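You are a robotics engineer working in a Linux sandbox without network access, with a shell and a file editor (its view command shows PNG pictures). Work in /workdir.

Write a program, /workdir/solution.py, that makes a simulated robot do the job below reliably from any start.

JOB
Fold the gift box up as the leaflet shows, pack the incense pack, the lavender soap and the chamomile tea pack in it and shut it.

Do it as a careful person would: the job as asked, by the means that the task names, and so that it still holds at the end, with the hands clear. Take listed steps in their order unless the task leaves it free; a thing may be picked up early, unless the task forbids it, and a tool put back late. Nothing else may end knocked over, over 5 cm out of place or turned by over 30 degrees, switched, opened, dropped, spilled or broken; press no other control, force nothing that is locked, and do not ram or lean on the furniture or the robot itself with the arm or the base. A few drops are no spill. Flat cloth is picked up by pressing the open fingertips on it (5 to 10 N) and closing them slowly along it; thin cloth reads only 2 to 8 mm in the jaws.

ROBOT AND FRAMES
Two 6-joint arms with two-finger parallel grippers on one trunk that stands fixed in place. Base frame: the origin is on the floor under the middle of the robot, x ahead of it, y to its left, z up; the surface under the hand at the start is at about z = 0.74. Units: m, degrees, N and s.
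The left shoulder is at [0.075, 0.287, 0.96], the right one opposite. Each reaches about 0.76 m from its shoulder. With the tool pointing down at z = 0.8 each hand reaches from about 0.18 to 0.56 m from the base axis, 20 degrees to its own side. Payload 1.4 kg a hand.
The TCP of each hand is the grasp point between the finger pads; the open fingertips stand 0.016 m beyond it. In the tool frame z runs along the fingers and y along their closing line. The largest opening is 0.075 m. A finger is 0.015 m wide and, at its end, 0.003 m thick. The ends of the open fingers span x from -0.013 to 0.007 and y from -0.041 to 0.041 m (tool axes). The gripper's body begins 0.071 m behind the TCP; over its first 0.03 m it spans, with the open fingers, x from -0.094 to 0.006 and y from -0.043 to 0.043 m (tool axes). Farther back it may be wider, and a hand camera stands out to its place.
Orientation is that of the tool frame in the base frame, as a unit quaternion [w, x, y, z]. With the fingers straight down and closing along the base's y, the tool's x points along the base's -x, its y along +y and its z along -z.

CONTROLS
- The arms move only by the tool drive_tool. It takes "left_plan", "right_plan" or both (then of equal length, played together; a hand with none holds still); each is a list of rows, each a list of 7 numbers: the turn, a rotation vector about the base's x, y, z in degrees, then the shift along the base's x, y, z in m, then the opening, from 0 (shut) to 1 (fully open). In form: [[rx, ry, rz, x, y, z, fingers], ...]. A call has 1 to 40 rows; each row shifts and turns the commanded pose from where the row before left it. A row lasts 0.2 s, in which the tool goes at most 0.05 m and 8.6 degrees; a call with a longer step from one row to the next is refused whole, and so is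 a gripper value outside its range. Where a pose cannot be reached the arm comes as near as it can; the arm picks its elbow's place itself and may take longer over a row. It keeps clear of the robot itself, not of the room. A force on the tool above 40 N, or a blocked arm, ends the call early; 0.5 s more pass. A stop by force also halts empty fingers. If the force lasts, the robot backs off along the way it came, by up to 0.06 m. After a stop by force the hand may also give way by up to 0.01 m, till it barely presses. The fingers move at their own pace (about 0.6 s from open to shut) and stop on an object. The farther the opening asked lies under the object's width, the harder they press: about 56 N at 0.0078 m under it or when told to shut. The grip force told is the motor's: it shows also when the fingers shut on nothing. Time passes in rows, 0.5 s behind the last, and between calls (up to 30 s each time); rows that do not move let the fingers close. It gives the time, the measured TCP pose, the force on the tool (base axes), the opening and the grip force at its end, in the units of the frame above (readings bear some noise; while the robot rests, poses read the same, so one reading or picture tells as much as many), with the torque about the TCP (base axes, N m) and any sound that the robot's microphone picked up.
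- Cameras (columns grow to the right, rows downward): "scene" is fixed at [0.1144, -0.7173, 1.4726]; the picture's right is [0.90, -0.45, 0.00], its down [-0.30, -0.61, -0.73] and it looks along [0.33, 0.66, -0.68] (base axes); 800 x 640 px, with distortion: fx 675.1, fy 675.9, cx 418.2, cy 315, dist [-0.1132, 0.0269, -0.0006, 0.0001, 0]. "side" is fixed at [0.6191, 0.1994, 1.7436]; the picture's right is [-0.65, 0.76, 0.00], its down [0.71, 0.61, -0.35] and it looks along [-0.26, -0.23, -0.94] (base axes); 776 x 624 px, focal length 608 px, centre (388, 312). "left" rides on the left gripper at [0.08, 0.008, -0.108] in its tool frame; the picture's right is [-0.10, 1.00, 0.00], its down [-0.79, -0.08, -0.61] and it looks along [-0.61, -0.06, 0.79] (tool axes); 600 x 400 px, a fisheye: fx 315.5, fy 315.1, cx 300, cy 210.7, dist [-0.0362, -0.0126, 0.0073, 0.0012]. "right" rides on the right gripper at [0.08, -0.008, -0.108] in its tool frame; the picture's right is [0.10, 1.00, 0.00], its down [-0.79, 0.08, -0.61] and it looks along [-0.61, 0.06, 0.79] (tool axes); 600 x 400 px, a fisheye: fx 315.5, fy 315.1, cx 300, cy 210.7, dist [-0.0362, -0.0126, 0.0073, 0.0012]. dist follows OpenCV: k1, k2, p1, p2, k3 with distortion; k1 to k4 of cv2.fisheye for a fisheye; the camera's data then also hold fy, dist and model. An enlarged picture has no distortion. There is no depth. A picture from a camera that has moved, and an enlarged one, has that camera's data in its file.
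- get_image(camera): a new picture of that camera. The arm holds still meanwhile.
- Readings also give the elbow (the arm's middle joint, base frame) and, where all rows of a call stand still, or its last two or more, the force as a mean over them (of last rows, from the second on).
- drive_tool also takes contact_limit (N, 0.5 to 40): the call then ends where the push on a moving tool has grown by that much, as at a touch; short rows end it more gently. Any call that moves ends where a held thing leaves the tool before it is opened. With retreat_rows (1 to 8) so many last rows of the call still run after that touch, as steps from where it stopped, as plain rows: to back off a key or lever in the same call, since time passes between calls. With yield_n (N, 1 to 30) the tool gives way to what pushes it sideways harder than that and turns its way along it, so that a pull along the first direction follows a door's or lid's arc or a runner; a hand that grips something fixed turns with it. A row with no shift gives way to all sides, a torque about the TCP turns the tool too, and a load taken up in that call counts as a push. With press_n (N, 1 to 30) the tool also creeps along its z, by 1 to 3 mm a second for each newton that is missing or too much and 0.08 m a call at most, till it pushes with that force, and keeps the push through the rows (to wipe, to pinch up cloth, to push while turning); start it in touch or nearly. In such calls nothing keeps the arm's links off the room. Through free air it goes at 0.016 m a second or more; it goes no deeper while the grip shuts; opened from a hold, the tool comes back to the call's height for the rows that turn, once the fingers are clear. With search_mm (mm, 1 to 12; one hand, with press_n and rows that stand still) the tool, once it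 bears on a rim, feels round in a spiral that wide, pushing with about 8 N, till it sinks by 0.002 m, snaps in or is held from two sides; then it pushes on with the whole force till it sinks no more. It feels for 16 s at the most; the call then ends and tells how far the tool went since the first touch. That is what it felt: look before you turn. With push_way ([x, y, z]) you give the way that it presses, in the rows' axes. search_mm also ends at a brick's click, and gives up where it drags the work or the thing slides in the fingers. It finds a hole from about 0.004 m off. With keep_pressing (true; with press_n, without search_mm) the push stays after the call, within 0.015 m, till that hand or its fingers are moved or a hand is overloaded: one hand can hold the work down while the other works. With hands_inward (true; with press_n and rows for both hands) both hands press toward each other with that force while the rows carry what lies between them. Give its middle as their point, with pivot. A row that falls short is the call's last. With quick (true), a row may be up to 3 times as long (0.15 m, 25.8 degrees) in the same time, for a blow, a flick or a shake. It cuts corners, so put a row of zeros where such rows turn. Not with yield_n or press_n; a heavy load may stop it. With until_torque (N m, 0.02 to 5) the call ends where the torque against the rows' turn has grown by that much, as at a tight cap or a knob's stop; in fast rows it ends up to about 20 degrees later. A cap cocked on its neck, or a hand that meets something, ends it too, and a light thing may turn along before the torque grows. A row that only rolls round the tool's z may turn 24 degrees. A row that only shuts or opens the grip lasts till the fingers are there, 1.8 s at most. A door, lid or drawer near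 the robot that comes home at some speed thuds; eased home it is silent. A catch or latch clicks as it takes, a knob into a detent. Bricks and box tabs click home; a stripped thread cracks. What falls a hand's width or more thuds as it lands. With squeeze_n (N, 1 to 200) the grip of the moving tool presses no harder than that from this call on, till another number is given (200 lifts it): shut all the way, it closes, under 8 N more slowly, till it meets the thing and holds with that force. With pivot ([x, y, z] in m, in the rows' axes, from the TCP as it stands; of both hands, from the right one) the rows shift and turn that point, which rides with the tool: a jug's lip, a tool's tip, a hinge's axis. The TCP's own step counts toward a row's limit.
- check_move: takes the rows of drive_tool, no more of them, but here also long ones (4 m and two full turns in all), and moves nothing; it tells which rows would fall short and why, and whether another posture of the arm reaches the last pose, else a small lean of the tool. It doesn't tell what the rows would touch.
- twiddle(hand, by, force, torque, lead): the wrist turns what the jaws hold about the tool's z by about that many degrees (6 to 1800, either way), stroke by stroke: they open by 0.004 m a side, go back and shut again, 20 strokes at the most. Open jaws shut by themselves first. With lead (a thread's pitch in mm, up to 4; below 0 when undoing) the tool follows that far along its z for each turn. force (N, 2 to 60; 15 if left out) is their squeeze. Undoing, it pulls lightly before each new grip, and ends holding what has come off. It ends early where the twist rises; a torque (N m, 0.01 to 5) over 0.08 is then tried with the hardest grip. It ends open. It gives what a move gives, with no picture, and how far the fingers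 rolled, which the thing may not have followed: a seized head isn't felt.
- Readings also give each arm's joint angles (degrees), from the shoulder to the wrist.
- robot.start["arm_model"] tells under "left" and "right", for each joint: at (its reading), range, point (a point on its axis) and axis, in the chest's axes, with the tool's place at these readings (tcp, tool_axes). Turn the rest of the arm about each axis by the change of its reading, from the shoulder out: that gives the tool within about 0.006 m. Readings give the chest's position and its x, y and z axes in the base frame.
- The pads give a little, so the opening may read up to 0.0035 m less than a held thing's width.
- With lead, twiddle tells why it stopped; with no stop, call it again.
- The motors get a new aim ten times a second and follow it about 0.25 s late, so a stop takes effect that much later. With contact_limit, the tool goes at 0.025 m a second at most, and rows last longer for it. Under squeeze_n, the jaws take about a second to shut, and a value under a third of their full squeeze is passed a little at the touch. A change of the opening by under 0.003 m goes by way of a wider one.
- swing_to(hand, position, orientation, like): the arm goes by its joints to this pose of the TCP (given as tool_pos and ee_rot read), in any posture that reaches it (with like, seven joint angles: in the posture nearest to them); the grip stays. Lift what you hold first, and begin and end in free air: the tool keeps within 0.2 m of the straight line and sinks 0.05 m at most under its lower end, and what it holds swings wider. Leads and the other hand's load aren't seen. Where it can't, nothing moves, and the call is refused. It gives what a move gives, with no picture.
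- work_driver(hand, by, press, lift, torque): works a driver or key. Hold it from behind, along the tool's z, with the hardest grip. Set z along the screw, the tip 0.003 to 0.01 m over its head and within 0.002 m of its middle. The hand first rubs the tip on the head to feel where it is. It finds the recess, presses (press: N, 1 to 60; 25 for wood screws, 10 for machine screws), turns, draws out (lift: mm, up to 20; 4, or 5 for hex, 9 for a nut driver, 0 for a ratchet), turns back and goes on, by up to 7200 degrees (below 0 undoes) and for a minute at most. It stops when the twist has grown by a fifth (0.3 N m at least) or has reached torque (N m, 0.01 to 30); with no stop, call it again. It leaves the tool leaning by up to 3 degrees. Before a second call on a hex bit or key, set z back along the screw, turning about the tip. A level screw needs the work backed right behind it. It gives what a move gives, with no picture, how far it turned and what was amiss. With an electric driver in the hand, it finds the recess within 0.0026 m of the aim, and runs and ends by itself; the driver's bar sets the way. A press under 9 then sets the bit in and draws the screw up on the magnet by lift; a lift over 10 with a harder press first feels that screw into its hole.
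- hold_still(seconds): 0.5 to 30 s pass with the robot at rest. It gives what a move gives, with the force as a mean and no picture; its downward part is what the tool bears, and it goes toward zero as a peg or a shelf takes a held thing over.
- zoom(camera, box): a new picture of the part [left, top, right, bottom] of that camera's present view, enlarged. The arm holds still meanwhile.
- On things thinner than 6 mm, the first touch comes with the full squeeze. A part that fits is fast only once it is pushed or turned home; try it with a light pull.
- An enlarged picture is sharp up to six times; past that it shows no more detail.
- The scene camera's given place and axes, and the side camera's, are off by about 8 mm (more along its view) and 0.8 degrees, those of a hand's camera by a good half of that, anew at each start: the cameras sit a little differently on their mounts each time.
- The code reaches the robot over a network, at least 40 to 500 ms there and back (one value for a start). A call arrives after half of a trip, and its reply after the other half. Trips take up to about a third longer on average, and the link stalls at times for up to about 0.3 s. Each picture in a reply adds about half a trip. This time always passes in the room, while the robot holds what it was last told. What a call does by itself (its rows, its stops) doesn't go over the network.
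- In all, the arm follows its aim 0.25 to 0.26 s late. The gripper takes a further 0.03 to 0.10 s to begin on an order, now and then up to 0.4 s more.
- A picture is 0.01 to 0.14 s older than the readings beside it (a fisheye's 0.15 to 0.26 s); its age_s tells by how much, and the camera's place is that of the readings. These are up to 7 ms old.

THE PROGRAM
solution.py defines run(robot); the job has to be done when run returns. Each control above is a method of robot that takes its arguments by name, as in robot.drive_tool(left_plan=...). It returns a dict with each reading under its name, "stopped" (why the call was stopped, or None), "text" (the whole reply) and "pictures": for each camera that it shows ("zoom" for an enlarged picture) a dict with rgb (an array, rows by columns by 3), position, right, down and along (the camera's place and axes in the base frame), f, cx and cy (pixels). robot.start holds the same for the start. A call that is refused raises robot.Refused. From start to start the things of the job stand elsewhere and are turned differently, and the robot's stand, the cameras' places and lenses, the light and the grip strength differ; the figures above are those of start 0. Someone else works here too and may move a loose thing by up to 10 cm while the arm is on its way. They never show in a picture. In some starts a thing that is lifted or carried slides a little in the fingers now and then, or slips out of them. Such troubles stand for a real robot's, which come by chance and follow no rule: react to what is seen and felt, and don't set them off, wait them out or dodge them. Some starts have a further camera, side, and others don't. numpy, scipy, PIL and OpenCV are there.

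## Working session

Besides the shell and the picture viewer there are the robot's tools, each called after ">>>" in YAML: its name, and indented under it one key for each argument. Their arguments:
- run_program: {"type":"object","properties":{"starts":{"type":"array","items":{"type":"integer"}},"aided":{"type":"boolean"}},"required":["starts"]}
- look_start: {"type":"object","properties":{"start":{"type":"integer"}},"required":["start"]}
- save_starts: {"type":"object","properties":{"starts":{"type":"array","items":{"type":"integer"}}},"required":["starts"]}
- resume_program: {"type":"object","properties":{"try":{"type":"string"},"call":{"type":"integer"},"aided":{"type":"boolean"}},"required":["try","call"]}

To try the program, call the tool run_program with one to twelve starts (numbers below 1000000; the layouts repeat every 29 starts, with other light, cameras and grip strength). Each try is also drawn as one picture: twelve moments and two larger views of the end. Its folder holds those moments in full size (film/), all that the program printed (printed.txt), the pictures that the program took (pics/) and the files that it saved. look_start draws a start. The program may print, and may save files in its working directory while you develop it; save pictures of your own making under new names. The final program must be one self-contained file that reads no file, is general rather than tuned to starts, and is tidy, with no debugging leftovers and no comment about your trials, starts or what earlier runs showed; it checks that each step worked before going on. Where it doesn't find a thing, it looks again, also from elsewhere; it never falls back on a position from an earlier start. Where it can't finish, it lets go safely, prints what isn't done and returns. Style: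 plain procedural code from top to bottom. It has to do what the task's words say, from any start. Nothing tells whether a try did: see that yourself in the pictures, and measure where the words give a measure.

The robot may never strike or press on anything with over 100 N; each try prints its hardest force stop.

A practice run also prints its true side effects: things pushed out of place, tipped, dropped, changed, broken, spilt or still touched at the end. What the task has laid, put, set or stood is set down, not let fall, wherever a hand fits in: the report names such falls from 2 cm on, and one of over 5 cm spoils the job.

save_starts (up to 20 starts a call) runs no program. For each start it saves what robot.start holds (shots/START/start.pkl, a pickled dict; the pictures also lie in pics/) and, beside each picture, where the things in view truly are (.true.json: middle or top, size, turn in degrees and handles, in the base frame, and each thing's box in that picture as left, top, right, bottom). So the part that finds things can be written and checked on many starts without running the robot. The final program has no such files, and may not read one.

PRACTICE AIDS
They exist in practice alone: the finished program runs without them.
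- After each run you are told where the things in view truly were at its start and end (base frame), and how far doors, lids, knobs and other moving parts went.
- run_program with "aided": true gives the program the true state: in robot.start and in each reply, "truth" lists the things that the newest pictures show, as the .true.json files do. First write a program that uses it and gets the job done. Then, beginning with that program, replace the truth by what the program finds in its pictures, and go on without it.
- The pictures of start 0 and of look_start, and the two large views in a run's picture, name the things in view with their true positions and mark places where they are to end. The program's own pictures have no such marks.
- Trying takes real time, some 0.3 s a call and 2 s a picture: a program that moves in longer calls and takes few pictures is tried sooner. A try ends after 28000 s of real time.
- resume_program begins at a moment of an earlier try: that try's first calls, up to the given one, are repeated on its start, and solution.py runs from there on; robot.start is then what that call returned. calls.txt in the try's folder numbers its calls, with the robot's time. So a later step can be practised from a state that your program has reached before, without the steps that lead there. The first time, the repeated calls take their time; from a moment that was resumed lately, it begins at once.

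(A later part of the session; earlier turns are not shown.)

```bash
cd /workdir; cat fin/4_box.py
```

```text
# ---------------------------------------------------------------- getting hold of the blank

# Where the box lies (x, y, turn) while its sides and its ears are folded.
SIDE_PLACES = {1: (341, -91, 15), -1: (385, -92, -4)}
EAR_PLACE = (381, -105, 11)


def place_box(x, y, yaw):
    """Moves the box frame, so that a hand which holds the box takes it along with its next move."""
    box.origin, box.axes = np.array([x, y, TABLE], float), turn(yaw * Z)


def flat_spot(hand, y, limits, shift=np.zeros(3), twist=0):
    """The pose (box frame) in which this hand touches the blank at this Y, where the arm will be most at ease once the
    blank has been shifted and twisted by so much."""
    x = np.clip(345 - (box.origin + box.axes @ (turn(twist * Z) @ (y * Y) + shift))[0], *limits)
    return tip_at([x, y, 0], box.axes.T @ aim(180 - 30 * SIDE[hand], -8))


def over_blank(hand, height, shift=(0, 0), yaw=150, pitch=-8):
    """A pose (box frame) above this hand's half of the blank, shifted ahead and outward."""
    spot = to_base(flat_spot(hand, 160 if hand == 'left' else -45, (-55, 20)))
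    place = tip_of(spot) + [shift[0], shift[1] * SIDE[hand], height]
    return to_box(off_stand(hand, within_reach(hand, tip_at(place, aim(yaw * SIDE[hand], pitch), 75)), 10))


def sight_blank(hand, pose):
    """Gives the hand, its pose as read, and its pose in the box frame as its camera shows it."""
    go(hand, pose, linger=3)
    look(hand, slack=ANYWHERE, moved=True, least=50)
    return hand, arms[hand].read, measured(hand)


def fit_offsets(sightings):
    """Fits the arms' offsets, and the blank's place, so that the poses read agree with the poses seen."""
    def misses(x):
        place_box(*x[:3])
        arms['left'].offsets, arms['right'].offsets = x[3:].reshape(2, 9)
        poses = [(calibrated(hand, read), read, to_base(seen)) for hand, read, seen in sightings]
        return np.array([(pose.p - seen.p, 3 * turn_of(pose.R @ seen.R.T), (pose.p - read.p) / 30) for pose, read, seen in poses])
    sigma = np.tile([1.5, 1.5, 1.5, 5, 5, 5, 30, 30, 30], 2)
    start = np.r_[box.origin[:2], heading(box.axes[:, 0]), np.zeros(18)]
    x = least_squares(lambda x: np.r_[misses(x).ravel(), x[3:] / sigma], start).x
    link.note('offsets', x[3:12], x[12:], norm(misses(x)[:, 0]), norm(misses(x)[:, 1]) / 3, dev_box())  #D
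    check(norm(misses(x)[:, :2]).max() < 7, 'the blank has moved meanwhile')


def calibrate():
    """Measures over the flat blank how the cameras sit on the hands, and how the arms lie off their readings."""
    sightings = []
    for hand, arm in arms.items():
        travel(hand, over_blank(hand, 90))
        look(hand, slack=ANYWHERE, moved=True)
        go(hand, over_blank(hand, 45), linger=3)
        arm.mount = calibrate_mount(picture(hand), arm.mount, arm.read.grip)
        for place in ((90, (-30, -30)), (110, (80, -40), 105, -15), (90, (0, 130)), (200, (-10, 50), 180, 5)):
            sightings.append(sight_blank(hand, over_blank(hand, *place)))
        travel(hand, rest_pose(hand))
    sightings.append(sight_blank('left', over_blank('left', 130, (60, 60), 120)))
    travel('left', rest_pose('left'))
    fit_offsets(sightings)


def find_blank():
    """Finds the blank, calibrates the arms over it, and finds the things to pack."""
    for arm in arms.values():
        arm.offsets = np.zeros(9)
    find_box(survey(), (0, 180), 60)
    if box.axes[0, 0] < 0:
        take_stock(-link.mirror)
        find_box(survey(), (0,), 60)
    calibrate()
    find_items(survey())


# Points on the blank's edge behind which a finger can hook (also at the opposite X), and the way in which it then pushes.
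HOOKS = {'left': (((77, 303, 0), -X), ((127.5, 230, 0), -X), ((0, 324, 0), -Y), ((108, 269, 0), (-0.35, -0.94, 0))),
         'right': (((88, -165, 0), -X), ((0, -183.3, 0), Y))}


def hooked_way(hand, shift, twist):
    """The first and last pose of a finger that pushes this hand's end of the blank by an edge, if there is one. The
    finger trails behind the hand, or it would dig into the cloth."""
    hooks = HOOKS[hand] if hand == 'left' or box.angles['front'] < 5 else ()
    for lean, (point, push), s, turned in product((20, 32, 8), hooks, (1, -1), (0, 45, -45, 90, -90)):
        point, push = np.multiply([point, push], [s, 1, 1])
        step = turn(twist * Z) @ point + shift - point
        R = turn(lean * np.cross(Z, push)) @ aim(heading(push) + turned)
        way = tip_at(point - 16 * push, R), tip_at(point + step - 4 * push, R)
        if step @ push > max(4, 0.75 * norm(step), norm(shift) / 3 + abs(twist)) and all(at_ease(hand, to_base(p)) for p in way):
            return way


def pressed_way(hand, shift, twist):
    """The same for a finger that presses on the card, and slips on it a good deal."""
    for y in (300, 260, 215, 160) if hand == 'left' else (-160, -105, -45) if box.angles['front'] < 5 else (-45,):
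        spot = flat_spot(hand, y, (-60, 70) if box.angles['side+'] < 10 else (-15, 15), shift, twist)
        step = turn(twist * Z) @ spot.p + shift - spot.p
        way = spot, shifted(spot, step + min(14, 2 * norm(step)) * unit(step))
        if all(at_ease(hand, to_base(pose)) for pose in way):
            break
    return way


def drag_stroke(shift, twist, by_edge):
    ways = {hand: way for hand in SIDE if by_edge and (way := hooked_way(hand, shift, twist))}
    ways = ways or {hand: pressed_way(hand, shift, twist) for hand in SIDE}
    link.note('drag', shift[:2], round(twist), [(h[0], _v(tip_of(way[0])), round(heading(way[0].R[:, 0])), _v(way[0].R[:, 2] * 10)) for h, way in ways.items()])  #D
    move(**{hand: [shifted(start, 80 * Z), shifted(start, 12 * Z)] for hand, (start, _) in ways.items()}, spin=8)
    for stage, speed in ((0, 8), (1, 10)):
        move(**{hand: [shifted(way[stage], -(1 + sink(hand, way[stage].p, 4)) * Z)] for hand, way in ways.items()}, speed=speed)
        [dev_state(f'  s{stage}', hand) for hand in ways]  #D
    lags = {hand: (tip_of(end) - tip_of(measured(hand))) * [1, 1, 0] for hand, (_, end) in ways.items()}
    move(**{hand: [shifted(commanded(hand), 0.8 * lag)] for hand, lag in lags.items()}, speed=6)
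    [dev_state(f'  s2 {_v(tip_of(ways[hand][1]))}', hand) for hand in ways]  #D
    box.origin, box.axes = box.origin + box.axes @ shift, box.axes @ turn(twist * Z)
    move(**{hand: [shifted(measured(hand), up * Z, 0) for up in (5, 80)] for hand in ways}, speed=15)


def drag_box(x, y, yaw, near, judge='right'):
    """Slides the blank to this place with both hands, stroke by stroke, till the `judge` hand finds it near enough.
    After a stroke that has gained little, the fingers try the other way: on the card instead of at its edge, or back."""
    def still_to_go():
        return box.axes.T @ ([x, y, TABLE] - box.origin), turn_of(turn(yaw * Z) @ box.axes.T)[2]

    def miss():
        return max(norm(still_to_go()[0]), abs(still_to_go()[1]) / 0.4)
    if miss() < near and not link.attempt:
        return
    by_edge, before = True, np.inf
    for stroke in range(12):
        for hand in sorted(SIDE, key=lambda hand: hand != judge):
            lookout = shifted(flat_spot(hand, 185 if hand == 'left' else -115, (-40, 15)), 95 * Z)
            (go if stroke else travel)(hand, lookout)
            look(hand, slack=ANYWHERE if hand == judge else (15, 4), moved=hand == judge)
            if miss() < 9 + 1.5 * stroke:
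                return
        shift, twist = still_to_go()
        share = 1 / max(1, norm(shift) / 80, abs(twist) / 18)
        rest = norm(shift) + 3 * abs(twist)
        by_edge, before = by_edge == (rest < max(0.85 * before, before - 15)), rest
        drag_stroke(share * shift, share * twist, by_edge)
    raise Mishap('the blank does not slide to its place')


def holder_axes(hand):
    return aim(180, -15, -25 * SIDE[hand])


def bear_down(hand, force):
    """Makes a hand that touches something press on it with about this force."""
    for _ in range(2):
        lack = min(28, sink(hand, measured(hand).p, force)) - (measured(hand).p - commanded(hand).p)[2]
        dev_state(f'bear {lack:.0f}', hand)  #D
        if lack > 2:
            nudge(hand, -lack * Z, speed=6)


def hold_down(hand, x, y, force):
    go(hand, tip_at([x, y, 70], holder_axes(hand)), tip_at([x, y, 12], holder_axes(hand)), speed=25)
    go(hand, tip_at([x, y, 4 - min(28, sink(hand, [x, y, 0], force))], holder_axes(hand)), speed=8)
    bear_down(hand, force)


def lift_off(hand):
    go(hand, *(Pose(measured(hand).p + up * Z, holder_axes(hand), 0) for up in (5, 80)), speed=15)


def check_card(hand, complaint):
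    check(1 < arms[hand].read.grip < 5, complaint)


def pinch_card(hand, name):
    jaws(hand, 0)
    check_card(hand, f'the fingers missed the panel {name}')


def overbend(hand, name, poses, seconds, kept, **pace):
    """Card keeps about 0.6 of the angle at which it is held for some seconds, so every crease is overbent. The angle
    that it will have `kept` is noted pose by pose, in case the panel slides out of the fingers on the way."""
    for pose, angle in zip(poses, np.linspace(box.angles[name], 0.85 * kept, len(poses))):
        go(hand, pose, linger=0, **pace)
        check_card(hand, f'the panel {name} slid out of the fingers')
        box.angles[name] = angle
    wait(seconds)
    box.angles[name] = kept
    dev_state('dwell', hand)  #D
    check_card(hand, f'the panel {name} slid out of the fingers')


# ---------------------------------------------------------------- leaflet, step 2: the sides

def pinch_ear(s):
    """The flat blank's only handle: the right hand grips a front ear from edge to edge, one finger in the cut beside it."""
    def pose(dx, dy, height):
        return tip_at([s * (92.9 + dx), -139.2 + dy, height], aim(90 - 5 * s), 43, -s)

    def touch(dx, dy):
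        """Sets the fingers down, and gives the height at which the arm reads the inner one."""
        settle('right', pose(dx, dy, clear + 3.5), 0.7)
        look('right', slack=(4, 2), least=35)
        settle('right', pose(dx, dy, clear), 0.5)
        nudge('right', -(clear + depth) * Z, speed=4, linger=2)
        dev_state('down', 'right')  #D
        read = arms['right'].read
        return (tip_of(read) - s * 21.5 * read.R[:, 1])[2]
    go('right', pose(0, 0, 60), pose(5, -8, 24), linger=2)
    look('right', slack=(12, 4), moved=True)
    clear, depth = 4.5 + box.angles[named('side', s)] / 8, 1 + sink('right', pose(0, 0, 0).p, 3)
    table = touch(4, -13)
    for dx, dy in ((0, 1.3), (0, 0), (-1, -0.7), (1, -0.7), (0, -1.5), (-2, -1.2), (2, -1.2)):
        nudge('right', (clear + depth + 6.5) * Z, speed=6)
        height = touch(dx, dy) - table
        link.note('height', round(height, 2))  #D
        if height < 1.3:
            return check(24 < jaws('right', 0) < 36, 'the ear slid out of the fingers')
    raise Mishap('the fingers find no hold on the ear')


def on_side(s, angle, radius, grip=0, height=0):
    """The left hand astride a side that stands at this angle, its tip that far from the crease."""
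    R = turn(s * (90 - angle) * Y)
    return tip_at(np.array([91.6 * s, 42, CARD / 2 + height]) + radius * R[:, 2], R @ aim(90, -35), grip)


def fold_side(s):
    """The right hand raises the side a little by its ear. The left hand takes the side over and creases it."""
    name, other, ears = named('side', s), named('side', -s), (named('ear', s), named('rear', s))
    lean, raised, folding, end = (68, 52, (365, -100, 11), SIDE_PLACES[-1]) if s > 0 else (75, 50, (350, -100, 16), EAR_PLACE)
    ready = tip_at([10, 120, 130], aim(105, -20), 54)

    def astride(angle, radius):
        aside = 35 * s * np.sin(np.radians(lean - min(angle, lean))) / np.sin(np.radians(lean))
        return shifted(on_side(s, lean, radius, 44), aside * X)
    if link.attempt:
        travel('left', ready)
        look('left', {name: 6, **dict.fromkeys(ears, 4)}, (12, 4), guesses=[{name: angle} for angle in (0, 25, 55, 85)])
        if box.angles[name] < 10:
            box.angles[name] = 0
    drag_box(*SIDE_PLACES[s], near=0 if s > 0 else 20, judge='left')
    go('left', ready)
    by_ear = box.angles[name] < 42
    if by_ear:
        go('right', tip_at([50 * s, -150, 110], aim(120), 60))
        pinch_ear(s)
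        held, start = commanded('right'), box.angles[name]
        hinge = tip_of(held) - s * 21.5 * held.R[:, 1] + Z
        go('right', *(swung(held, hinge, -s * angle * Y) for angle in np.linspace(0, raised - start, 4)[1:]), spin=4)
        box.angles[name] = raised
        check(arms['right'].read.grip > 24, 'the ear slid out of the fingers')
    go('left', shifted(astride(box.angles[name], 62), [-20 * s, 10, 15]), astride(box.angles[name], 58), speed=25)
    look('left', {other: 2, name: 6}, (10, 4))
    angle = box.angles[name]
    check(angle > 40, 'the side did not rise')
    settle('left', astride(angle, 50), 2, rounds=1)
    nudge('left', astride(angle, 20).p - measured('left').p, speed=12)
    settle('left', astride(angle, 20), 2.5, rounds=2)
    jaws('left', 0)
    if by_ear:
        jaws('right', 41)
        off = commanded('right')
        go('right', shifted(off, [0, -15, 18]), shifted(off, [0, -35, 25]), tip_at([100 * s, -190, 70], aim(90, 0, 30 * s), 50),
           tip_at([-60, -230, 110], aim(120), 60))
    check_card('left', 'the fingers missed the side')
    box.origin = box.origin + box.axes @ (astride(angle, 20).p - on_side(s, lean, 20).p)
    box.angles[name] = lean
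    look('left', {name: 3}, (6, 3), moved=True)
    radius = np.clip(norm((tip_of(measured('left')) - [91.6 * s, 0, CARD / 2])[::2]), 14, 32)
    go('left', on_side(s, 90, radius, height=3), linger=0)
    place_box(*folding)
    press = -sink('left', 90 * s * X, 3)
    go('left', on_side(s, 90, radius, height=3), speed=12, spin=3)
    overbend('left', name, [on_side(s, angle, radius, height=press) for angle in np.linspace(90, 150, 7)], 10, 85, spin=5)
    box.angles.update(dict.fromkeys(ears, -13))
    go('left', *(on_side(s, angle, radius, height=press / 2) for angle in (134, 119, 103, 88)), on_side(s, 88, radius, height=3),
       spin=6, linger=0)
    place_box(*end)
    go('left', on_side(s, 88, radius, height=3), on_side(s, 88, radius, height=-1), speed=12, spin=3)
    jaws('left', 40)
    go('left', on_side(s, 90, 75, 40), speed=12, spin=3)
    look('left', {other: 2, name: 5}, (12, 4), moved=True)
    check(box.angles[name] > 74, 'the side sprang back')


# ---------------------------------------------------------------- leaflet, step 3: the four ears

def on_ear(name, angle, away, grip=0, height=29, skew=0):
    """A hand astride an ear from above, its camera toward the ear's free end or `away` from it."""
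    s, end = (1 if name[-1] == '+' else -1), (1 if name.startswith('rear') else -1)
    direction = end * (90 + s * angle)
    point = np.array([92.6 * s, 78.3 * end, height + (0 if away else 2)]) + (31 if away else 43) * turn(direction * Z)[:, 0]
    return tip_at(point, aim(direction + 180 * away + s * end * skew, 0 if away else (29 - height) / 4), grip)
< truncated lines 296-332 >
...------------------------------------------- leaflet, steps 4 and 5: the front wall

ROLLED = {'front': 90, 'top': 82, 'inner': 98, 'side+': 88, 'side-': 88}
HALF_ROLLED = {'front': 50, 'top': 55, 'inner': 60}
WALL_STATES = ({'front': 0, 'top': 0, 'inner': 0}, {'front': 25, 'top': 0, 'inner': 0}, {'front': 48, 'top': 25, 'inner': 8}, HALF_ROLLED, ROLLED)


def look_over_wall(guesses=()):
    travel('right', tip_at([-50, -80, 130], aim(180, -15), 40))
    look('right', slack=ANYWHERE, moved=True, guesses=guesses)


def look_at_front():
    go('right', tip_at([0, -130, 130], aim(150), 40), tip_at([-70, -150, 120], aim(180, -25, 15), 60))
    look('right', {'front': 5, 'top': 5 if link.attempt else 0.5}, (12, 4), moved=True, guesses=WALL_STATES if link.attempt else ())


def start_front_crease():
    """Tips the box forward by a side, so that the table bends the front wall up enough for a finger to get under it."""
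    def pose(tilt, grip=0, height=24, press=0):
        return shifted(swung(tip_at([92.3, -42, height], aim(90, -25), grip), -81.5 * Y, tilt * X), -press * Z)
    go('left', rest_pose('left'))
    go('right', tip_at([60, -80, 110], aim(130), 40), pose(0, 40, 62))
    look('right', {'side+': 2, 'side-': 2}, moved=True)
    go('right', pose(0, 40, 58), pose(0, 40), speed=15)
    pinch_card('right', 'side+')
    go('right', *(pose(tilt, press=3) for tilt in np.linspace(0, 55, 6)), spin=4, linger=2)
    box.angles['front'] = 24
    wait(5)
    go('right', *(pose(tilt) for tilt in np.linspace(55, 0, 6)), spin=4)
    jaws('right', 40)
    go('right', pose(0, 40, 70))


def on_wall(height, grip, roll=0, inward=0):
    return tip_at([0, inward - 78.3, height], aim(180, -10, roll), grip)


def push_inner_wall():
    """One finger pushes the wall up and its inner half over the ears."""
    def pose(front, top, inner, radius, slope, grip, gap, lead=0):
        R, t = panel_frames({'front': front, 'top': top, 'inner': inner})['inner']
        return tip_at(R @ [0, -136.5 - radius, -CARD / 2 - gap] + t + lead * Y, aim(180, -10, 90 - slope), grip, 1)
    start = box.angles['front']
    go('right', tip_at([0, -225, 70], aim(180, -10, 35)), shifted(pose(start, 0, 0, 28, 55, 0, 18), -35 * Y),
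       pose(start, 0, 0, 28, 55, 0, 14), speed=20)
    for stage in ((40, 5, 5, 26, 55, 0, 2, 3), (60, 12, 8, 26, 58, 10, 2, 6), (78, 15, 10, 28, 62, 35, 2, 9), (90, 30, 12, 30, 65, 50, 2, 12),
                  (90, 50, 25, 32, 65, 54, 0, 10), (90, 65, 45, 35, 68, 54, -2, 6), (90, 75, 62, 38, 72, 48, -4, 2)):
        go('right', pose(*stage), speed=10, jolts=1)


def guide_inner_wall():
    """The same for a wall that is bent over from before, and would only curl up: the other finger props it meanwhile."""
    way = [tip_at([0, y, z], aim(180, -10 - roll / 5, roll), grip, 1) for y, z, roll, grip in (
        (-170, 115, 40, 62), (-145, 78, 60, 62), (-109, 76, 60, 62), (-79, 82, 60, 62), (-46, 83, 58, 60),
        (-41, 64, 38, 46), (-38, 50, 18, 42), (-42, 36, 6, 38), (-49, 22, 3, 32))]
    go('right', *way[:2], speed=20)
    for pose in way[2:]:
        go('right', pose, speed=10, spin=5, jolts=1)


def roll_front_wall():
    """While the left hand holds the box down, the right one rolls the wall over the ears and presses its halves together."""
    go('left', tip_at([0, 60, 120], holder_axes('left')))
    hold_down('left', 0, 25, 9)
    look('right', slack=(4, 2))
    link.clicks = 0
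    if box.angles['front'] + box.angles['top'] < 60:
        push_inner_wall()
    else:
        guide_inner_wall()
    box.angles.update(HALF_ROLLED)
    go('right', on_wall(4, 34, 10, 4), on_wall(-6, 30, 3, 2), speed=5, spin=4, jolts=1)
    dev_state('low', 'right')  #D
    lift_off('left')
    go('left', tip_at([0, 200, 150], holder_axes('left')))
    go('right', on_wall(2, 30), on_wall(3, 14), speed=6, spin=4, linger=0, jolts=1)
    if not (7 < jaws('right', 0) < 12 and tip_of(measured('right'))[2] < 17):
        jaws('right', 70)
        raise Mishap('the inner wall did not come down')
    box.angles.update(ROLLED)
    jaws('right', 13)
    stroke_inner_wall()


def stroke_inner_wall():
    """Presses the wall's halves together, and lets the pads slide down them, which takes the tabs into their slots."""
    if link.clicks < 2:
        go('right', on_wall(15, 13), speed=8)
        jaws('right', 0)
        jaws('right', 0, 9)
        nudge('right', -(8 + sink('right', -78 * Y, 17)) * Z, speed=4, linger=2)
        dev_state('stroke', 'right')  #D
        if link.clicks < 2:
            jaws('right', 0, 4)
        else:
            go('right', shifted(measured('right'), -2 * Z, 0), speed=8)
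        jaws('right', 13)
    go('right', on_wall(12, 24), on_wall(72, 24), speed=15)


def seat_tabs():
    """Presses on the wall's top until both tabs have clicked home."""
    for force in (10, 18):
        if link.clicks < 2:
            go('right', tip_at([0, -76, 75], aim(90), 30), spin=8)
            look('right', moved=True)
            settle('right', tip_at([0, -76, 62], aim(90)), 1.5, rounds=2)
            above = commanded('right')
            nudge('right', -(10 + sink('right', -76 * Y, force)) * Z, speed=6, linger=2)
            dev_state('seat', 'right')  #D
            go('right', shifted(above, 15 * Z))


def fold_front_wall():
    if link.attempt:
        look_over_wall(WALL_STATES)
    if box.angles['front'] < 80:
        drag_box(*EAR_PLACE, near=25)
        look_at_front()
    if box.angles['front'] < 15:
        start_front_crease()
        look_at_front()
        check(box.angles['front'] > 15, 'the front wall did not rise')
    if box.angles['front'] < 80:
        roll_front_wall()
    elif link.clicks < 2:
        go('right', on_wall(75, 30), on_wall(15, 30), speed=15)
        stroke_inner_wall()
    seat_tabs()
    check(link.clicks >= 2 or link.attempt > 2, 'the tabs did not click home')
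    go('left', rest_pose('left'))


# ---------------------------------------------------------------- leaflet, steps 6 and 7: back wall, wings and flap

def wall_grip(tilt=0):
    return shifted(swung(tip_at([0, -78.3, 18], aim(180, -25)), 81.5 * Y, -tilt * X), -(2 + tilt / 6) * Z)


def holds_wall():
    return arms['right'].command.grip == 0 and 7 < arms['right'].read.grip < 12


def grip_wall(grip):
    go('right', shifted(grip, 55 * Z, 30))
    go('right', shifted(grip, 0, 30), speed=15)
    jaws('right', 0, 28)
    check(holds_wall(), 'the fingers missed the front wall')


def slide_box(x, y, yaw):
    held = commanded('right')
    place_box(x, y, yaw)
    go('right', shifted(held, Z), held, speed=10, spin=3)


def carry_box(x, y, yaw):
    """The right hand slides the box to this place by its front wall, and keeps hold of it. Close to the robot's
    stand only an upright hand fits in."""
    if not holds_wall():
        look_over_wall()
        if not at_ease('right', to_base(wall_grip())):
            grip_wall(tip_at([28, -78.3, 20], aim(180, 4)))
            slide_box(x, y, yaw)
            release_wall()
            look_over_wall()
        grip_wall(wall_grip())
    slide_box(x, y, yaw)


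def release_wall():
    jaws('right', 14)
    jaws('right', 30)
    nudge('right', 60 * Z)


def behind_lid(back, lid, y, gap=3):
    """The shut left hand on the outside of the lid, at the blank's Y."""
    R, t = panel_frames({'back': back, 'lid': lid})['lid']
    return tip_at(R @ [0, y, -CARD / 2 - gap] + t, aim(180, -10, -35))


def lid_guesses(steps):
    return [{'back': box.angles['back'] + step} for step in steps]


def look_at_lid(steps=(-12, 12)):
    travel('left', tip_at([-60, 230, 220], aim(180, -25, -20), 60))
    look('left', {'back': 5, 'lid': 3}, (12, 4), guesses=lid_guesses(steps))


def get_behind_lid(y):
    back, lid = box.angles['back'], box.angles['lid']
    ready = behind_lid(back, lid, y, 25)
    go('left', Pose(np.r_[0, ready.p[1] + 55, 230], ready.R, 0), shifted(ready, 55 * Y), behind_lid(back, lid, y, 20))


def raise_back_wall():
    """Tips the box backward, so that the table starts the crease, and then pushes the lid up and over."""
    carry_box(388, -118, 7)
    if link.attempt:
        look_at_lid((-20, 20, 40))
    if box.angles['back'] < 12:
        go('left', rest_pose('left'))
        go('right', *(wall_grip(tilt) for tilt in np.linspace(0, 50, 5)), spin=4)
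        box.angles['back'] = 17
        wait(6)
        go('right', *(wall_grip(tilt) for tilt in np.linspace(50, 0, 5)), spin=4)
        check(holds_wall(), 'the front wall slid out of the fingers')
        look_at_lid((-10, 8))
        check(box.angles['back'] > 10, 'the back wall did not rise')
    get_behind_lid(300)
    stages = [stage for stage in ((35, 3), (55, 6), (75, 12), (88, 22), (90, 38)) if stage[0] > box.angles['back']]
    go('left', *(behind_lid(*stage, 300) for stage in stages), speed=15)
    box.angles.update(back=44, lid=16)
    wait(9)
    go('left', behind_lid(75, 25, 300), behind_lid(55, 15, 300), shifted(behind_lid(55, 15, 300), [0, 60, 15]), speed=20)


def astride_panel(name, point, direction, up, angles, grip=0):
    """A hand that grips a panel at this point of the blank, its fingers along `direction` in the panel's plane."""
    z, y = turn(direction * Z)[:, 0], up * Z
    R, t = panel_frames({**box.angles, **angles})[name]
    return tip_at(R @ [*point, 0] + t, R @ np.array([np.cross(y, z), y, z]).T, grip)


def lid_still_up():
    if box.angles['back'] < 25:
        box.angles['lid'] = min(box.angles['lid'], 20)
        raise_back_wall()


def fold_wing(s):
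    name = named('wing', s)

    def pose(angle, grip=0):
        return astride_panel(name, (118 * s, 244), -98 if s > 0 else -86, -s, {name: angle}, grip)
    carry_box(*((385, -120, 15) if s > 0 else (400, -125, 15)))
    if link.attempt:
        look_at_lid()
        lid_still_up()
        travel('left', backed(pose(0, 58), 75))
    go('left', backed(pose(0, 58), 62), backed(pose(0, 58), 45), spin=8)
    look('left', {'back': 4, 'lid': 2, name: 0.5}, (10, 3), guesses=lid_guesses((-8, 8)))
    start = box.angles[name]
    go('left', backed(pose(start, 58), 40), pose(start, 58), speed=15)
    settle('left', pose(start, 58), 4, rounds=1)
    pinch_card('left', name)
    overbend('left', name, [pose(angle) for angle in np.linspace(start, 157, 9)], 9, 90)
    go('left', *(pose(angle) for angle in (134, 111, 88)), linger=0)
    jaws('left', 24)
    go('left', backed(pose(88, 24), 60))
    box.angles.update(back=box.angles['back'] - 3, lid=box.angles['lid'] - 1)


def fold_flap():
    """The flap is creased less than the wings, so that it will press on the front wall and keep the lid shut."""
    def pose(back, lid, flap, grip=0):
        return astride_panel('flap', (0, 302), -50, -1, {'back': back, 'lid': lid, 'flap': flap}, grip)
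    carry_box(372, -115, 0)
    if link.attempt:
        look_at_lid()
        lid_still_up()
    ready = backed(pose(box.angles['back'], box.angles['lid'], 0, 70), 55)
    lookout = shifted(ready, -(45 + 12 * link.attempt) * ready.R[:, 1])
    if link.attempt:
        travel('left', lookout)
    go('left', lookout, spin=8)
    look('left', {'back': 4, 'lid': 2, 'flap': 8 if link.attempt else 2}, (10, 3), guesses=lid_guesses((-8, 8)))
    start = np.array([box.angles[name] for name in ('back', 'lid', 'flap')])
    go('left', backed(pose(*start, 70), 45), pose(*start, 70), speed=15)
    pinch_card('left', 'flap')
    change = [19, 6, 128] - start
    shares = ((0.25, 0.15), (0.5, 0.3), (0.75, 0.45), (1, 0.6), (1, 0.8), (1, 1))
    overbend('left', 'flap', [pose(*(start + change * [lower, lower, fold])) for lower, fold in shares], 9, 73, speed=15, spin=5)
    go('left', pose(19, 6, 109), pose(23, 8, 90), pose(29, 11, 77), speed=15, spin=5, linger=0)
    jaws('left', 24)
    go('left', backed(pose(29, 11, 77, 24), 50), speed=15)
    box.angles.update(back=23, lid=16)
    travel('left', rest_pose('left'))


PACKING_PLACE = (372, -30, 12)


def at_packing_place(near):
    return max(norm(box.origin[:2] - PACKING_PLACE[:2]), 3 * abs(heading(box.axes[:, 0]) - PACKING_PLACE[2])) < near


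def set_box_down():
    carry_box(*PACKING_PLACE)
    release_wall()
    look_over_wall()
    look('right', {'back': 5}, guesses=lid_guesses((-10, 10)))
    travel('right', rest_pose('right'))


# ---------------------------------------------------------------- leaflet, step 8: shutting the lid

SHUT = {'back': 89, 'lid': 92, 'flap': 87}
SPRUNG = {'back': 51, 'lid': 46, 'flap': 80}
LID_STATES = (SHUT, SPRUNG, {'back': 85, 'lid': 75}, {'back': 48, 'lid': 24}, {'back': 25, 'lid': 16})


def shoehorn(lean, grip, depth=11):
    """The right hand astride the front wall, leaning out, so that its inner finger guides the flap in."""
    R = aim(180, -10, lean)
    return tip_at(np.array([0, -73, 53.5]) + depth * R[:, 2], R, grip, 1)


def lid_is_shut():
    travel('left', tip_at([-70, 130, 220], aim(180, -5, -20), 60))
    look('left', {'back': 4, 'lid': 4}, (15, 5), moved=True, guesses=LID_STATES)
    travel('left', rest_pose('left'))
    return box.angles['back'] + box.angles['lid'] > 173


def shut_lid():
    if link.attempt and lid_is_shut():
        return
    look_over_wall()
    if not at_packing_place(25):
        set_box_down()
        look_over_wall()
    look_at_lid()
    go('right', on_wall(75, 26), on_wall(36, 26))
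    jaws('right', 0, 20)
    check(holds_wall(), 'the fingers missed the front wall')
    get_behind_lid(258)
    stages = [stage for stage in ((50, 14), (65, 16)) if sum(stage) > box.angles['back'] + box.angles['lid']]
    lid = max(22, box.angles['lid'])
    go('left', *(behind_lid(*stage, 258) for stage in stages), behind_lid(85, lid, 258), speed=15)
    go('right', shoehorn(0, 22), shoehorn(20, 22), shoehorn(40, 22), speed=10, spin=6)
    box.angles.update(SPRUNG)
    go('left', *(behind_lid(90, angle, 252 - angle / 5) for angle in (36, 44, 52, 60) if angle > lid), speed=8)
    dev_state('60', 'left')  #D
    check(tip_of(measured('left'))[2] < 126, 'a wing has caught on a side')
    for angle, lean, grip in ((65, 28, 18), (70, 18, 14), (75, 12, 12), (82, 10, 12), (87, 10, 12)):
        move(left=[behind_lid(90, angle, 240, 0)], right=[shoehorn(lean, grip)], speed=4, spin=3, linger=2)
        dev_state(str(angle), 'left')  #D
    move(left=[behind_lid(90, 90, 240, -4)], right=[shoehorn(14, 14, 0), shoehorn(20, 16, -15)], speed=3, spin=3)
    dev_state('out', 'left')  #D
    go('right', shoehorn(30, 16, -90), speed=12)
    if tip_of(measured('left'))[2] < 78:
        go('left', behind_lid(90, 90, 245, -14), speed=5)
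        bear_down('left', 7)
        wait(12)
    dev_state('press', 'left')  #D
    go('left', behind_lid(90, 90, 245, 15), speed=3)
    go('left', behind_lid(90, 90, 245, 70), shifted(behind_lid(90, 90, 245, 70), [0, 120, 80]))
    travel('right', rest_pose('right'))
    wait(5)
    box.angles.update(SHUT)
    check(lid_is_shut(), 'the lid sprang open')
```

```bash
cd /workdir; cut -c1-220 runs/083_start2/log.txt | head -40; cat tools/V; ls runs/083_start2 runs/083_start2/pics | head -40
```

```text
0 == find the blank 0
13 find_box [790, 788, 525, 525] est 236,-29,16 true 264,-24,17
22 look#4 l n132 b0.00 d -26,-7,1 t -1,-3,2 lag 1,-1,3 est 236,-29,16 true 264,-24,17
25 contrast 1.2 [17.2 17. ]
25 !! a fingertip does not show against the card
25 == find the blank 1
46 find_box [662, 663, 439, 437] est 232,-29,17 true 264,-24,17
55 look#10 l n133 b0.00 d -31,-5,1 t -2,-3,2 lag 1,-2,2 est 232,-29,17 true 264,-24,17
58 contrast 1.2 [5. 5.]
58 !! a fingertip does not show against the card
58 == find the blank 2
79 find_box [929, 928, 628, 623] est 239,-28,16 true 264,-24,17
88 look#16 l n133 b0.00 d -23,-7,1 t -1,-3,2 lag 1,1,0 est 239,-28,16 true 264,-24,17
91 contrast 1.0 [-20.  11.]
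91 !! a fingertip does not show against the card
91 == find the blank 3
112 find_box [581, 576, 394, 388] est 233,-28,17 true 264,-24,17
121 look#22 l n134 b0.00 d -30,-3,1 t -2,-3,3 lag 3,0,0 est 233,-28,17 true 264,-24,17
124 contrast 1.1 [ 4.8 -6. ]
124 !! a fingertip does not show against the card
124 == find the blank 4
146 find_box [780, 781, 528, 521] est 235,-29,16 true 264,-24,17
155 look#28 l n133 b0.00 d -26,-6,1 t -1,-3,2 lag 4,0,1 est 235,-29,16 true 264,-24,17
158 contrast 1.1 [16. 16.]
158 !! a fingertip does not show against the card
158 == find the blank 5
179 find_box [657, 658, 434, 432] est 235,-28,17 true 264,-24,17
188 look#34 l n134 b0.00 d -30,-3,1 t -2,-3,3 lag 3,1,0 est 235,-28,17 true 264,-24,17
191 contrast 1.1 [17.2 16.5]
191 !! a fingertip does not show against the card
191 == let go 0
199 END 126 calls {'front': 0, 'top': 0, 'side-': 0, 'ear-': 0, 'inner': 0, 'side+': 0, 'ear+': 0, 'back': 0, 'rear-': 0, 'rear+': 0, 'lid': 0, 'wing+': 0, 'flap': 0, 'wing-': 0}
#!/usr/bin/env python3
# tools/V RUN idx... : overlay sheet of logged views -> v/a.jpg
exec(open('/workdir/tools/off.py').read())
ims=[]
for a in sys.argv[1:]:
    if '_' in a: L=load(a)
    else: ims.append(overlay(L[int(a)]))
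sheet(ims,2 if len(ims)<5 else 3)
runs/083_start2:
calls.txt
film
film.png
log.txt
pics
printed.txt
solution.py
views.pkl

runs/083_start2/pics:
000_left.json
000_left.png
000_right.json
000_right.png
000_scene.json
000_scene.png
000_side.json
000_side.png
003_left.json
003_left.png
006_right.json
006_right.png
009_left.json
009_left.png
012_right.json
012_right.png
017_left.json
017_left.png
020_left.json
020_left.png
029_left.json
029_left.png
032_right.json
032_right.png
035_left.json
035_left.png
038_right.json
038_right.png
043_left.json
```

```bash
cd /workdir; cat fin/2_vision.py; python3 -c "
from PIL import Image
ims=[Image.open(f) for f in ['runs/083_start2/pics/020_left.png','runs/083_start2/pics/017_left.png','runs/083_start6/pics/020_left.png','runs/083_start6/pics/017_left.png']]
s=Image.new('RGB',(1200,800))
for i,im in enumerate(ims): s.paste(im,((i%2)*600,(i//2)*400))
s.save('v/a.jpg')"
```

```text
# ---------------------------------------------------------------- reading pictures

# log(red / green) and log(blue / green), in deep shadow, in fair light and overexposed: at these levels of green
LEVELS = (30, 100, 250)
COLOURS = {'grey': ((0.22, -0.26), (0.11, -0.07), (0.01, -0.05)),
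           'cloth': ((-0.05, -0.38), (-0.12, -0.23), (-0.25, -0.2)),
           'card': ((0.46, -0.76), (0.26, -0.43), (0.06, -0.26)),
           'dark wood': ((0.65, -0.05),) * 3,
           'incense pack': ((1.02, -0.58), (0.68, -0.44), (0.38, -0.3)),
           'lavender soap': ((0.26, 0.2), (0.18, 0.2), (0.09, 0.07)),
           'chamomile tea pack': ((0.35, -1.7), (0.24, -1.35), (0, -0.62))}


def project(view, P):
    """Pixels of points given in the fisheye camera's own axes."""
    r = np.hypot(P[..., 0], P[..., 1]) + 1e-9
    t = np.arctan2(r, P[..., 2])
    k = np.polyval([*view.dist[::-1], 1], np.minimum(t * t, 2)) * t / r
    return k[..., None] * P[..., :2] * view.focal + view.centre


def pixels(view, P):
    """Pixels of points in the base frame."""
    return project(view, (P - view.eye) @ view.axes)


def sample(image, uv):
    uv = uv.astype(np.float32)
    return cv2.remap(image, uv[..., 0], uv[..., 1], cv2.INTER_LINEAR, borderMode=cv2.BORDER_REPLICATE)


def cover(shape, outlines):
    """A mask of the convex hulls of these sets of pixels."""
    mask = np.zeros(shape[:2], np.uint8)
    for uv in outlines:
        cv2.fillConvexPoly(mask, cv2.convexHull((16 * uv).astype(np.int32)), 1, shift=4)
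    return mask


def own_hand(view, mount, width):
    """The pixels that the camera's own hand hides."""
    finger = ([(6.5, 0, 16), (-5.5, 0, 16), (6.5, 3, 16), (6.5, 7, -11), (-34, 0, -11), (-34, 7, -11)],
              [(6.5, 0, -11), (6.5, 7, -11), (-34, 0, -11), (-58, 0, -33), (6.5, 16, -33), (6.5, 0, -33)],
              [(6.5, 0, -33), (6.5, 16, -33), (-58, 0, -33), (-98, 0, -45), (6.5, 26, -58), (-98, 26, -58), (6.5, 0, -76)])
    parts = [np.array(part) * [1, s, 1] + s * width / 2 * Y for part in finger for s in (1, -1)]
    parts.append(np.array([(x, y, z) for x in (6, -94) for y in (-62, -30, 0, 30, 62) for z in (-60, -90)]))
    mask = cover(view.rgb.shape, [project(view, (part - mount[0]) @ mount[1]) for part in parts])
    mask[[0, -1]] = mask[:, [0, -1]] = 1
    return cv2.dilate(mask, np.ones((9, 9), np.uint8))


def off_colour(rgb, name):
    """How far each pixel lies off this colour, as it looks at the pixel's brightness."""
    usual = np.array([np.interp(np.arange(256), LEVELS, ratio) for ratio in zip(*COLOURS[name])], np.float32).T
    return np.log((rgb[..., ::2] + 4) / (rgb[..., 1:2] + 4)) - usual[rgb[..., 1].astype(np.uint8)]


def colour_cast(rgb):
    """How far the cloth in this picture lies off its usual colour, as far as a cast can explain it."""
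    off = off_colour(rgb, 'cloth')
    cloth = off[(norm(off) < 0.17) & (rgb[..., 1] > 40)]
    return np.clip(np.median(cloth, 0), -0.1, 0.1) if len(cloth) > 10000 else np.zeros(2)


def sort_colours(view):
    """For each colour a mask of the pixels that are nearest to it. The soap's white label counts as soap."""
    rgb = cv2.GaussianBlur(view.rgb, (0, 0), 0.7)
    nearest = np.argmin([norm(off_colour(rgb, name)) for name in COLOURS], 0).astype(np.uint8)
    nearest[rgb.max(2) < 22] = 0
    kinds = list(COLOURS)
    soap = kinds.index('lavender soap')
    nearest[(nearest == soap) & (rgb[..., 2] < 55)] = 0
    nearest[view.hidden > 0] = 0
    rims = cv2.morphologyEx(np.uint8(nearest == soap), cv2.MORPH_CLOSE, np.ones((3, 3), np.uint8))
    for rim in cv2.findContours(rims, cv2.RETR_EXTERNAL, cv2.CHAIN_APPROX_SIMPLE)[0]:
        cv2.fillConvexPoly(nearest, cv2.convexHull(rim), soap)
    return {name: np.float32((nearest == k) & (view.hidden == 0)) for k, name in enumerate(kinds)}


def climb(score, start, steps):
    """The local maximum of the score, and its place."""
    simplex = np.vstack([np.zeros(len(steps)), np.eye(len(steps))])
    result = minimize(lambda x: -score(start + x * steps), simplex[0], method='Nelder-Mead',
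                      options=dict(initial_simplex=simplex, xatol=0.04, fatol=np.inf))
    return -result.fun, start + result.x * steps


def calibrate_mount(view, mount, width):
    """The camera's true place and axes on the tool, from where the open fingertips show against card."""
    corners = np.array([(-20, 0, 2.6), (-5.5, 0, 16), (6.5, 0, 16), (6.5, 2.3, 16), (6.5, 6.0, -5)])
    rim = np.vstack([np.linspace(a, b, n, endpoint=False) for a, b, n in zip(corners, corners[1:], (14, 12, 4, 24))])
    place, axes = mount
    tint = view.rgb[..., 0] - view.rgb[..., 2]
    steps = np.arange(-20, 20.1, 0.25)
    shifts = np.stack(np.meshgrid(steps, steps), -1).reshape(-1, 1, 2)
    tips, seen = [], []
    for s in (1, -1):
        P = rim * [1, s, 1] + s * (width / 2 + 0.7) * Y
        uv = project(view, (P - place) @ axes)
        out = unit(np.gradient(uv, axis=0))[:, ::-1] * [s, -s]
        contrast = (sample(tint, uv + shifts + out) - sample(tint, uv + shifts - out)).mean(1)
        link.note('contrast', contrast.max().round(1), shifts[contrast.argmax(), 0])  #D
        check(contrast.max() > 10, 'a fingertip does not show against the card')
        tips.append(P[22:34].mean(0))
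        seen.append(project(view, (tips[-1] - place) @ axes) + shifts[contrast.argmax(), 0])

    def misfit(x):
        return np.r_[(project(view, (tips - place - x[:3]) @ turn(x[3:]) @ axes) - seen).ravel() / 0.3, x[:3] / 4, x[3:] / 0.3]
    x = least_squares(misfit, np.zeros(6)).x
    return place + x[:3], turn(-x[3:]) @ axes


# ---------------------------------------------------------------- the box in a picture: roughly, by its silhouette

RIMS = [points_round(outline, 50) for _, _, _, outline in PANELS.values()]
RIM_PANEL = np.repeat(np.arange(len(RIMS)), [len(rim) for rim in RIMS])


def panel_rims(angles, rims=RIMS):
    return [rim @ R[:, :2].T + t for rim, R, t in zip(rims, *stacked_frames(angles))]


def silhouette(view, rims, origin, axes):
    """The box's mask in the picture, at a quarter of its size."""
    P = (np.vstack(rims) @ axes.T + origin - view.eye) @ view.axes
    uv, ahead = project(view, P) / 4 - 0.375, P[:, 2] > -20
    return cover(view.evidence.shape, [uv[part] for part in (RIM_PANEL == np.arange(len(rims))[:, None]) & ahead if part.any()])


def card_evidence(view):
    masks = view.colours
    evidence = masks['card'] - masks['cloth'] - 0.3 * (masks['grey'] + masks['incense pack'])
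    return cv2.resize(evidence, None, fx=0.25, fy=0.25, interpolation=cv2.INTER_AREA)


def overlap(views, rims, origin, axes):
    return sum((view.evidence * silhouette(view, rims, origin, axes)).sum() for view in views)


def likely_places(views, angles, origin, axes, xs, ys, twists):
    """The two places at which the box covers most card, out of these shifts and twists from the given place."""
    rims = panel_rims(angles)
    places = [(origin + [x, y, 0], axes @ turn(twist * Z)) for x, y, twist in product(xs, ys, twists)]
    return sorted(places, key=lambda place: -overlap(views, rims, *place))[:2]


def fit_silhouette(views, origin, axes, angles, free, slack):
    """Moves the box, and the creases in `free` (name: expected error), till it covers most card and least cloth.
    slack: the expected error of its place and of its turn. Gives the score and the new origin, axes and angles."""
    sigma = np.array([slack[0], slack[0], slack[1], *free.values()], float)

    def state(x):
        return (origin + [x[0], x[1], 0], axes @ turn(x[2] * Z),
                {**angles, **{name: angles[name] + change for name, change in zip(free, x[3:])}})

    def score(x):
        o, B, a = state(x)
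        return overlap(views, panel_rims(a), o, B) - 6 * (x / sigma) @ (x / sigma)
    best, x = climb(score, np.zeros(len(sigma)), sigma)
    return (best, *state(x))


# ---------------------------------------------------------------- the box in a picture: finely, by its edges

def panel_edges():
    """Points along the panels' edges: their panel, whether they lie on a crease, their place, direction and outward normal."""
    outlines = [np.float32(panel[3]) for panel in PANELS.values()]
    rows = []
    for k, outline in enumerate(outlines):
        for a, b in zip(outline, np.roll(outline, -1, 0)):
            along = unit(b - a)
            out = along[::-1] * [1, -1]
            count = max(1, int(norm(b - a) / 6))
            for point in a + (np.arange(count)[:, None] + 0.5) / count * (b - a):
                crease = any(cv2.pointPolygonTest(other, tuple(point + 0.5 * out), False) > 0 for other in outlines)
                rows.append([k, crease, *point, 0, *along, 0, *out, 0])
    rows = np.array(rows)
    return rows[:, 0].astype(int), rows[:, 1] > 0, rows[:, 2:5], rows[:, 5:8], rows[:, 8:11]


EDGE_PANEL, EDGE_CREASE, EDGE_POINT, EDGE_ALONG, EDGE_OUT = panel_edges()


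def carried(R, P):
    return np.einsum('nij,nj->ni', R, P)


def panels_on_rays(Rs, ts, eye, P):
    """Whether another panel lies in front of each edge point P, and whether one lies behind it, seen from the eye."""
    before, behind = np.zeros((2, len(P)), bool)
    for k, (R, t, panel) in enumerate(zip(Rs, ts, PANELS.values())):
        a, b = (eye - t) @ R, (P - t) @ R
        corners = np.array(panel[3])
        sides = np.roll(corners, -1, 0) - corners
        for level in (-CARD / 2, CARD / 2):
            f = (a[2] - level) / (a[2] - b[:, 2] + 1e-9)
            d = (a + f[:, None] * (b - a))[:, None, :2] - corners
            hit = (sides[:, 0] * d[..., 1] - sides[:, 1] * d[..., 0] >= 0).all(1) & (EDGE_PANEL != k) & (f > 0)
            before |= hit & (f < 1)
            behind |= hit & (f >= 1)
    return before, behind


def visible_edges(view, eye, axes, angles):
    """The edge points in view: their panel, place in the flat blank, pixel, outward direction, and if card lies behind.
    A crease counts only where it is part of the box's silhouette."""
    Rs, ts = stacked_frames(angles)
    R, t = Rs[EDGE_PANEL], ts[EDGE_PANEL]
    sight = carried(R.transpose(0, 2, 1), eye - t) - EDGE_POINT
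    flat = EDGE_POINT + np.where(EDGE_CREASE, -1, np.sign(sight[:, 2]))[:, None] * Z * CARD / 2
    P = carried(R, flat) + t
    away = unit(np.cross(EDGE_ALONG, sight))
    away = carried(R, away * np.sign((away * EDGE_OUT).sum(1))[:, None])
    uv = project(view, (P - eye) @ axes)
    out = unit(project(view, (P + carried(R, EDGE_ALONG) - eye) @ axes) - uv)[:, ::-1] * [1, -1]
    out *= np.sign(((project(view, (P + away - eye) @ axes) - uv) * out).sum(1))[:, None]
    hidden = panels_on_rays(Rs, ts, eye, P - 0.7 * away)[0]
    crowded = np.logical_or(*panels_on_rays(Rs, ts, eye, P + 1.2 * away))
    keep = ~np.where(EDGE_CREASE, crowded, hidden) & ((P - eye) @ axes[:, 2] > 20) & (uv > 4).all(1) & (uv < np.array(view.rgb.shape[1::-1]) - 5).all(1)
    return EDGE_PANEL[keep], flat[keep], uv[keep], out[keep], crowded[keep]


def find_edges(view, uv, out, reach):
    """How far along `out` the picture shows card ending, and how plainly."""
    steps = np.arange(-reach - 3, reach + 3.1, 0.5)
    line = uv[:, None] + steps[:, None] * out[:, None]
    red, green, _ = np.moveaxis(sample(view.rgb, line), 2, 0)
    brown = (red - green) / (red + green + 25) / 0.13
    dark = 0.6 - red[:, 9:-3] / (red[:, :-12] + 1)
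    plain = np.clip(np.minimum(brown[:, :-12] - 0.2, np.maximum(-brown[:, 12:] - 0.1, dark)) * 4, 0, 1)
    slope = ((red - green)[:, 5:-7] - (red - green)[:, 7:-5]) / (red[:, :-12] + 20)
    score = slope * plain * (sample(view.hidden, line)[:, 6:-6] == 0) * np.exp(-0.5 * (steps[6:-6] / reach) ** 2)
    k = np.clip(score.argmax(1), 1, score.shape[1] - 2)
    a, b, c = (slope[np.arange(len(k)), k + j] for j in (-1, 0, 1))
    fine = np.clip((a - c) / (2 * (a - 2 * b + c) - 1e-9), -1, 1)
    return steps[6:-6][k] + fine / 2, np.clip(score.max(1) / 0.04, 0, 1)


def fit_edges(view, origin, axes, angles, free, slack, start):
    """Fits the camera's pose in the box frame, and the creases in `free`, to the card's edges in the picture, beginning
    at `start` (origin, axes, angles). Gives the number of edge points that agree, the camera's place and axes, the angles."""
    eye, pivot = axes.T @ (view.eye - origin), axes.T @ (view.tool - origin)
    sigma = np.array([slack[0], slack[0], 3, 2, 2, slack[1], *free.values()], float)
    x = np.r_[start[1].T @ (view.tool - start[0]) - pivot, turn_of(start[1].T @ axes),
              [start[2][name] - angles[name] for name in free]]

    def state(x):
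        R = turn(x[3:6])
        return (R @ (eye - pivot) + pivot + x[:3], R @ axes.T @ view.axes,
                {**angles, **{name: angles[name] + change for name, change in zip(free, x[6:])}})

    def misfit(x):
        e, A, a = state(x)
        Rs, ts = stacked_frames(a)
        return (project(view, (carried(Rs[panel], flat) + ts[panel] - e) @ A) * out).sum(1) - goal
    for reach in (16, 10, 5, 3):
        panel, flat, uv, out, crowded = visible_edges(view, *state(x))
        if len(panel) < 10:
            return (0, *state(x))
        offset, weight = find_edges(view, uv, out, reach)
        weight *= ~crowded | (reach < 6)
        goal = (uv * out).sum(1) + offset
        J = np.array([misfit(x + d) - misfit(x - d) for d in np.eye(len(x)) * 0.05]).T / 0.1
        for scale in np.geomspace(reach, max(reach / 8, 0.5), 6):
            r = misfit(x)
            w = weight / (1 + (r / scale) ** 2) ** 2 / (2 + scale ** 2)
            x = x - np.linalg.solve(J.T @ (J * w[:, None]) + np.diag(sigma ** -2), J.T @ (w * r) + x / sigma ** 2)
    return (int(((weight > 0.5) & (abs(misfit(x)) < 1.2)).sum()), *state(x))


def fit_box(view, places, guesses, free, slack):
    """The best fit from these places and guesses of the angles: its score, the agreeing edge points, the camera's place
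    and axes in the box frame, the angles, and the share of the box's silhouette that the picture shows to be cloth."""
    starts = [(places[0], guesses[0], (*places[0], guesses[0]))]
    starts += [(place, guess, fit_silhouette([view], *place, guess, free, slack)[1:]) for place, guess in product(places, guesses)]
    fits = []
    for place, guess, start in starts:
        count, eye, A, angles = fit_edges(view, *place, guess, free, slack, start)
        B = view.axes @ A.T
        inside = view.evidence[silhouette(view, panel_rims(angles), view.eye - B @ eye, B) > 0]
        bare = (inside < -0.9).sum() / max((abs(inside) > 0.9).sum(), 1)
        fits.append(SimpleNamespace(score=count + inside.sum() / 15, count=count, eye=eye, axes=A, angles=angles, bare=bare))
    return max(fits, key=lambda fit: fit.score)


# ---------------------------------------------------------------- the things to pack in a picture

def fit_item(view, name, centre, yaw, give):
    """Fits the thing's silhouette to its colour; its height may change by about `give`."""
    masks, size = view.colours, np.array(ITEMS[name])
    evidence = masks[name] - masks['cloth'] - 0.6 * masks['card']

    def outline(x, size):
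        return cover(evidence.shape, [pixels(view, cuboid(size, x[:3], x[3]))])

    def score(x):
        return float(np.vdot(evidence, outline(x, size))) / area - 0.004 * ((x[2] - centre[2]) / give) ** 2
    area = max(outline(np.r_[centre, yaw], size).sum(), 1)
    x = climb(score, np.r_[centre, yaw], np.array([12, 12, give, 25]))[1]
    inside = outline(x, size) > 0
    ring = (outline(x, size + [40, 40, 10]) > 0) & ~inside
    free = (masks['cloth'] + masks['card'] - 4 * masks[name])[ring].sum() / max(ring.sum(), 1)
    quality = max(evidence[inside].sum(), 0) / max(inside.sum(), 300) * max(free, 0) ** 2
    return SimpleNamespace(centre=x[:3], yaw=x[3], quality=quality)


def spot_item(view, name, give=0.1):
    """The likeliest place of the thing in this picture, or None."""
    blobs = cv2.morphologyEx(view.colours[name].astype(np.uint8), cv2.MORPH_CLOSE, np.ones((7, 7), np.uint8))
    _, _, stats, middles = cv2.connectedComponentsWithStats(blobs)
    grid = np.mgrid[130:800:5, -750:750:5, TABLE + 10:TABLE + 11].reshape(3, -1).T
    uv = pixels(view, grid)
    fits = []
    for k in np.argsort(-stats[1:, 4])[:6] + 1:
        miss = norm(uv - middles[k])
        if stats[k, 4] > 40 and miss.min() < 10:
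            fits += [fit_item(view, name, grid[miss.argmin()], yaw, give) for yaw in (0, 60, 120)]
    return max((fit for fit in fits if fit.quality > 0.08), key=lambda fit: fit.quality, default=None)
```

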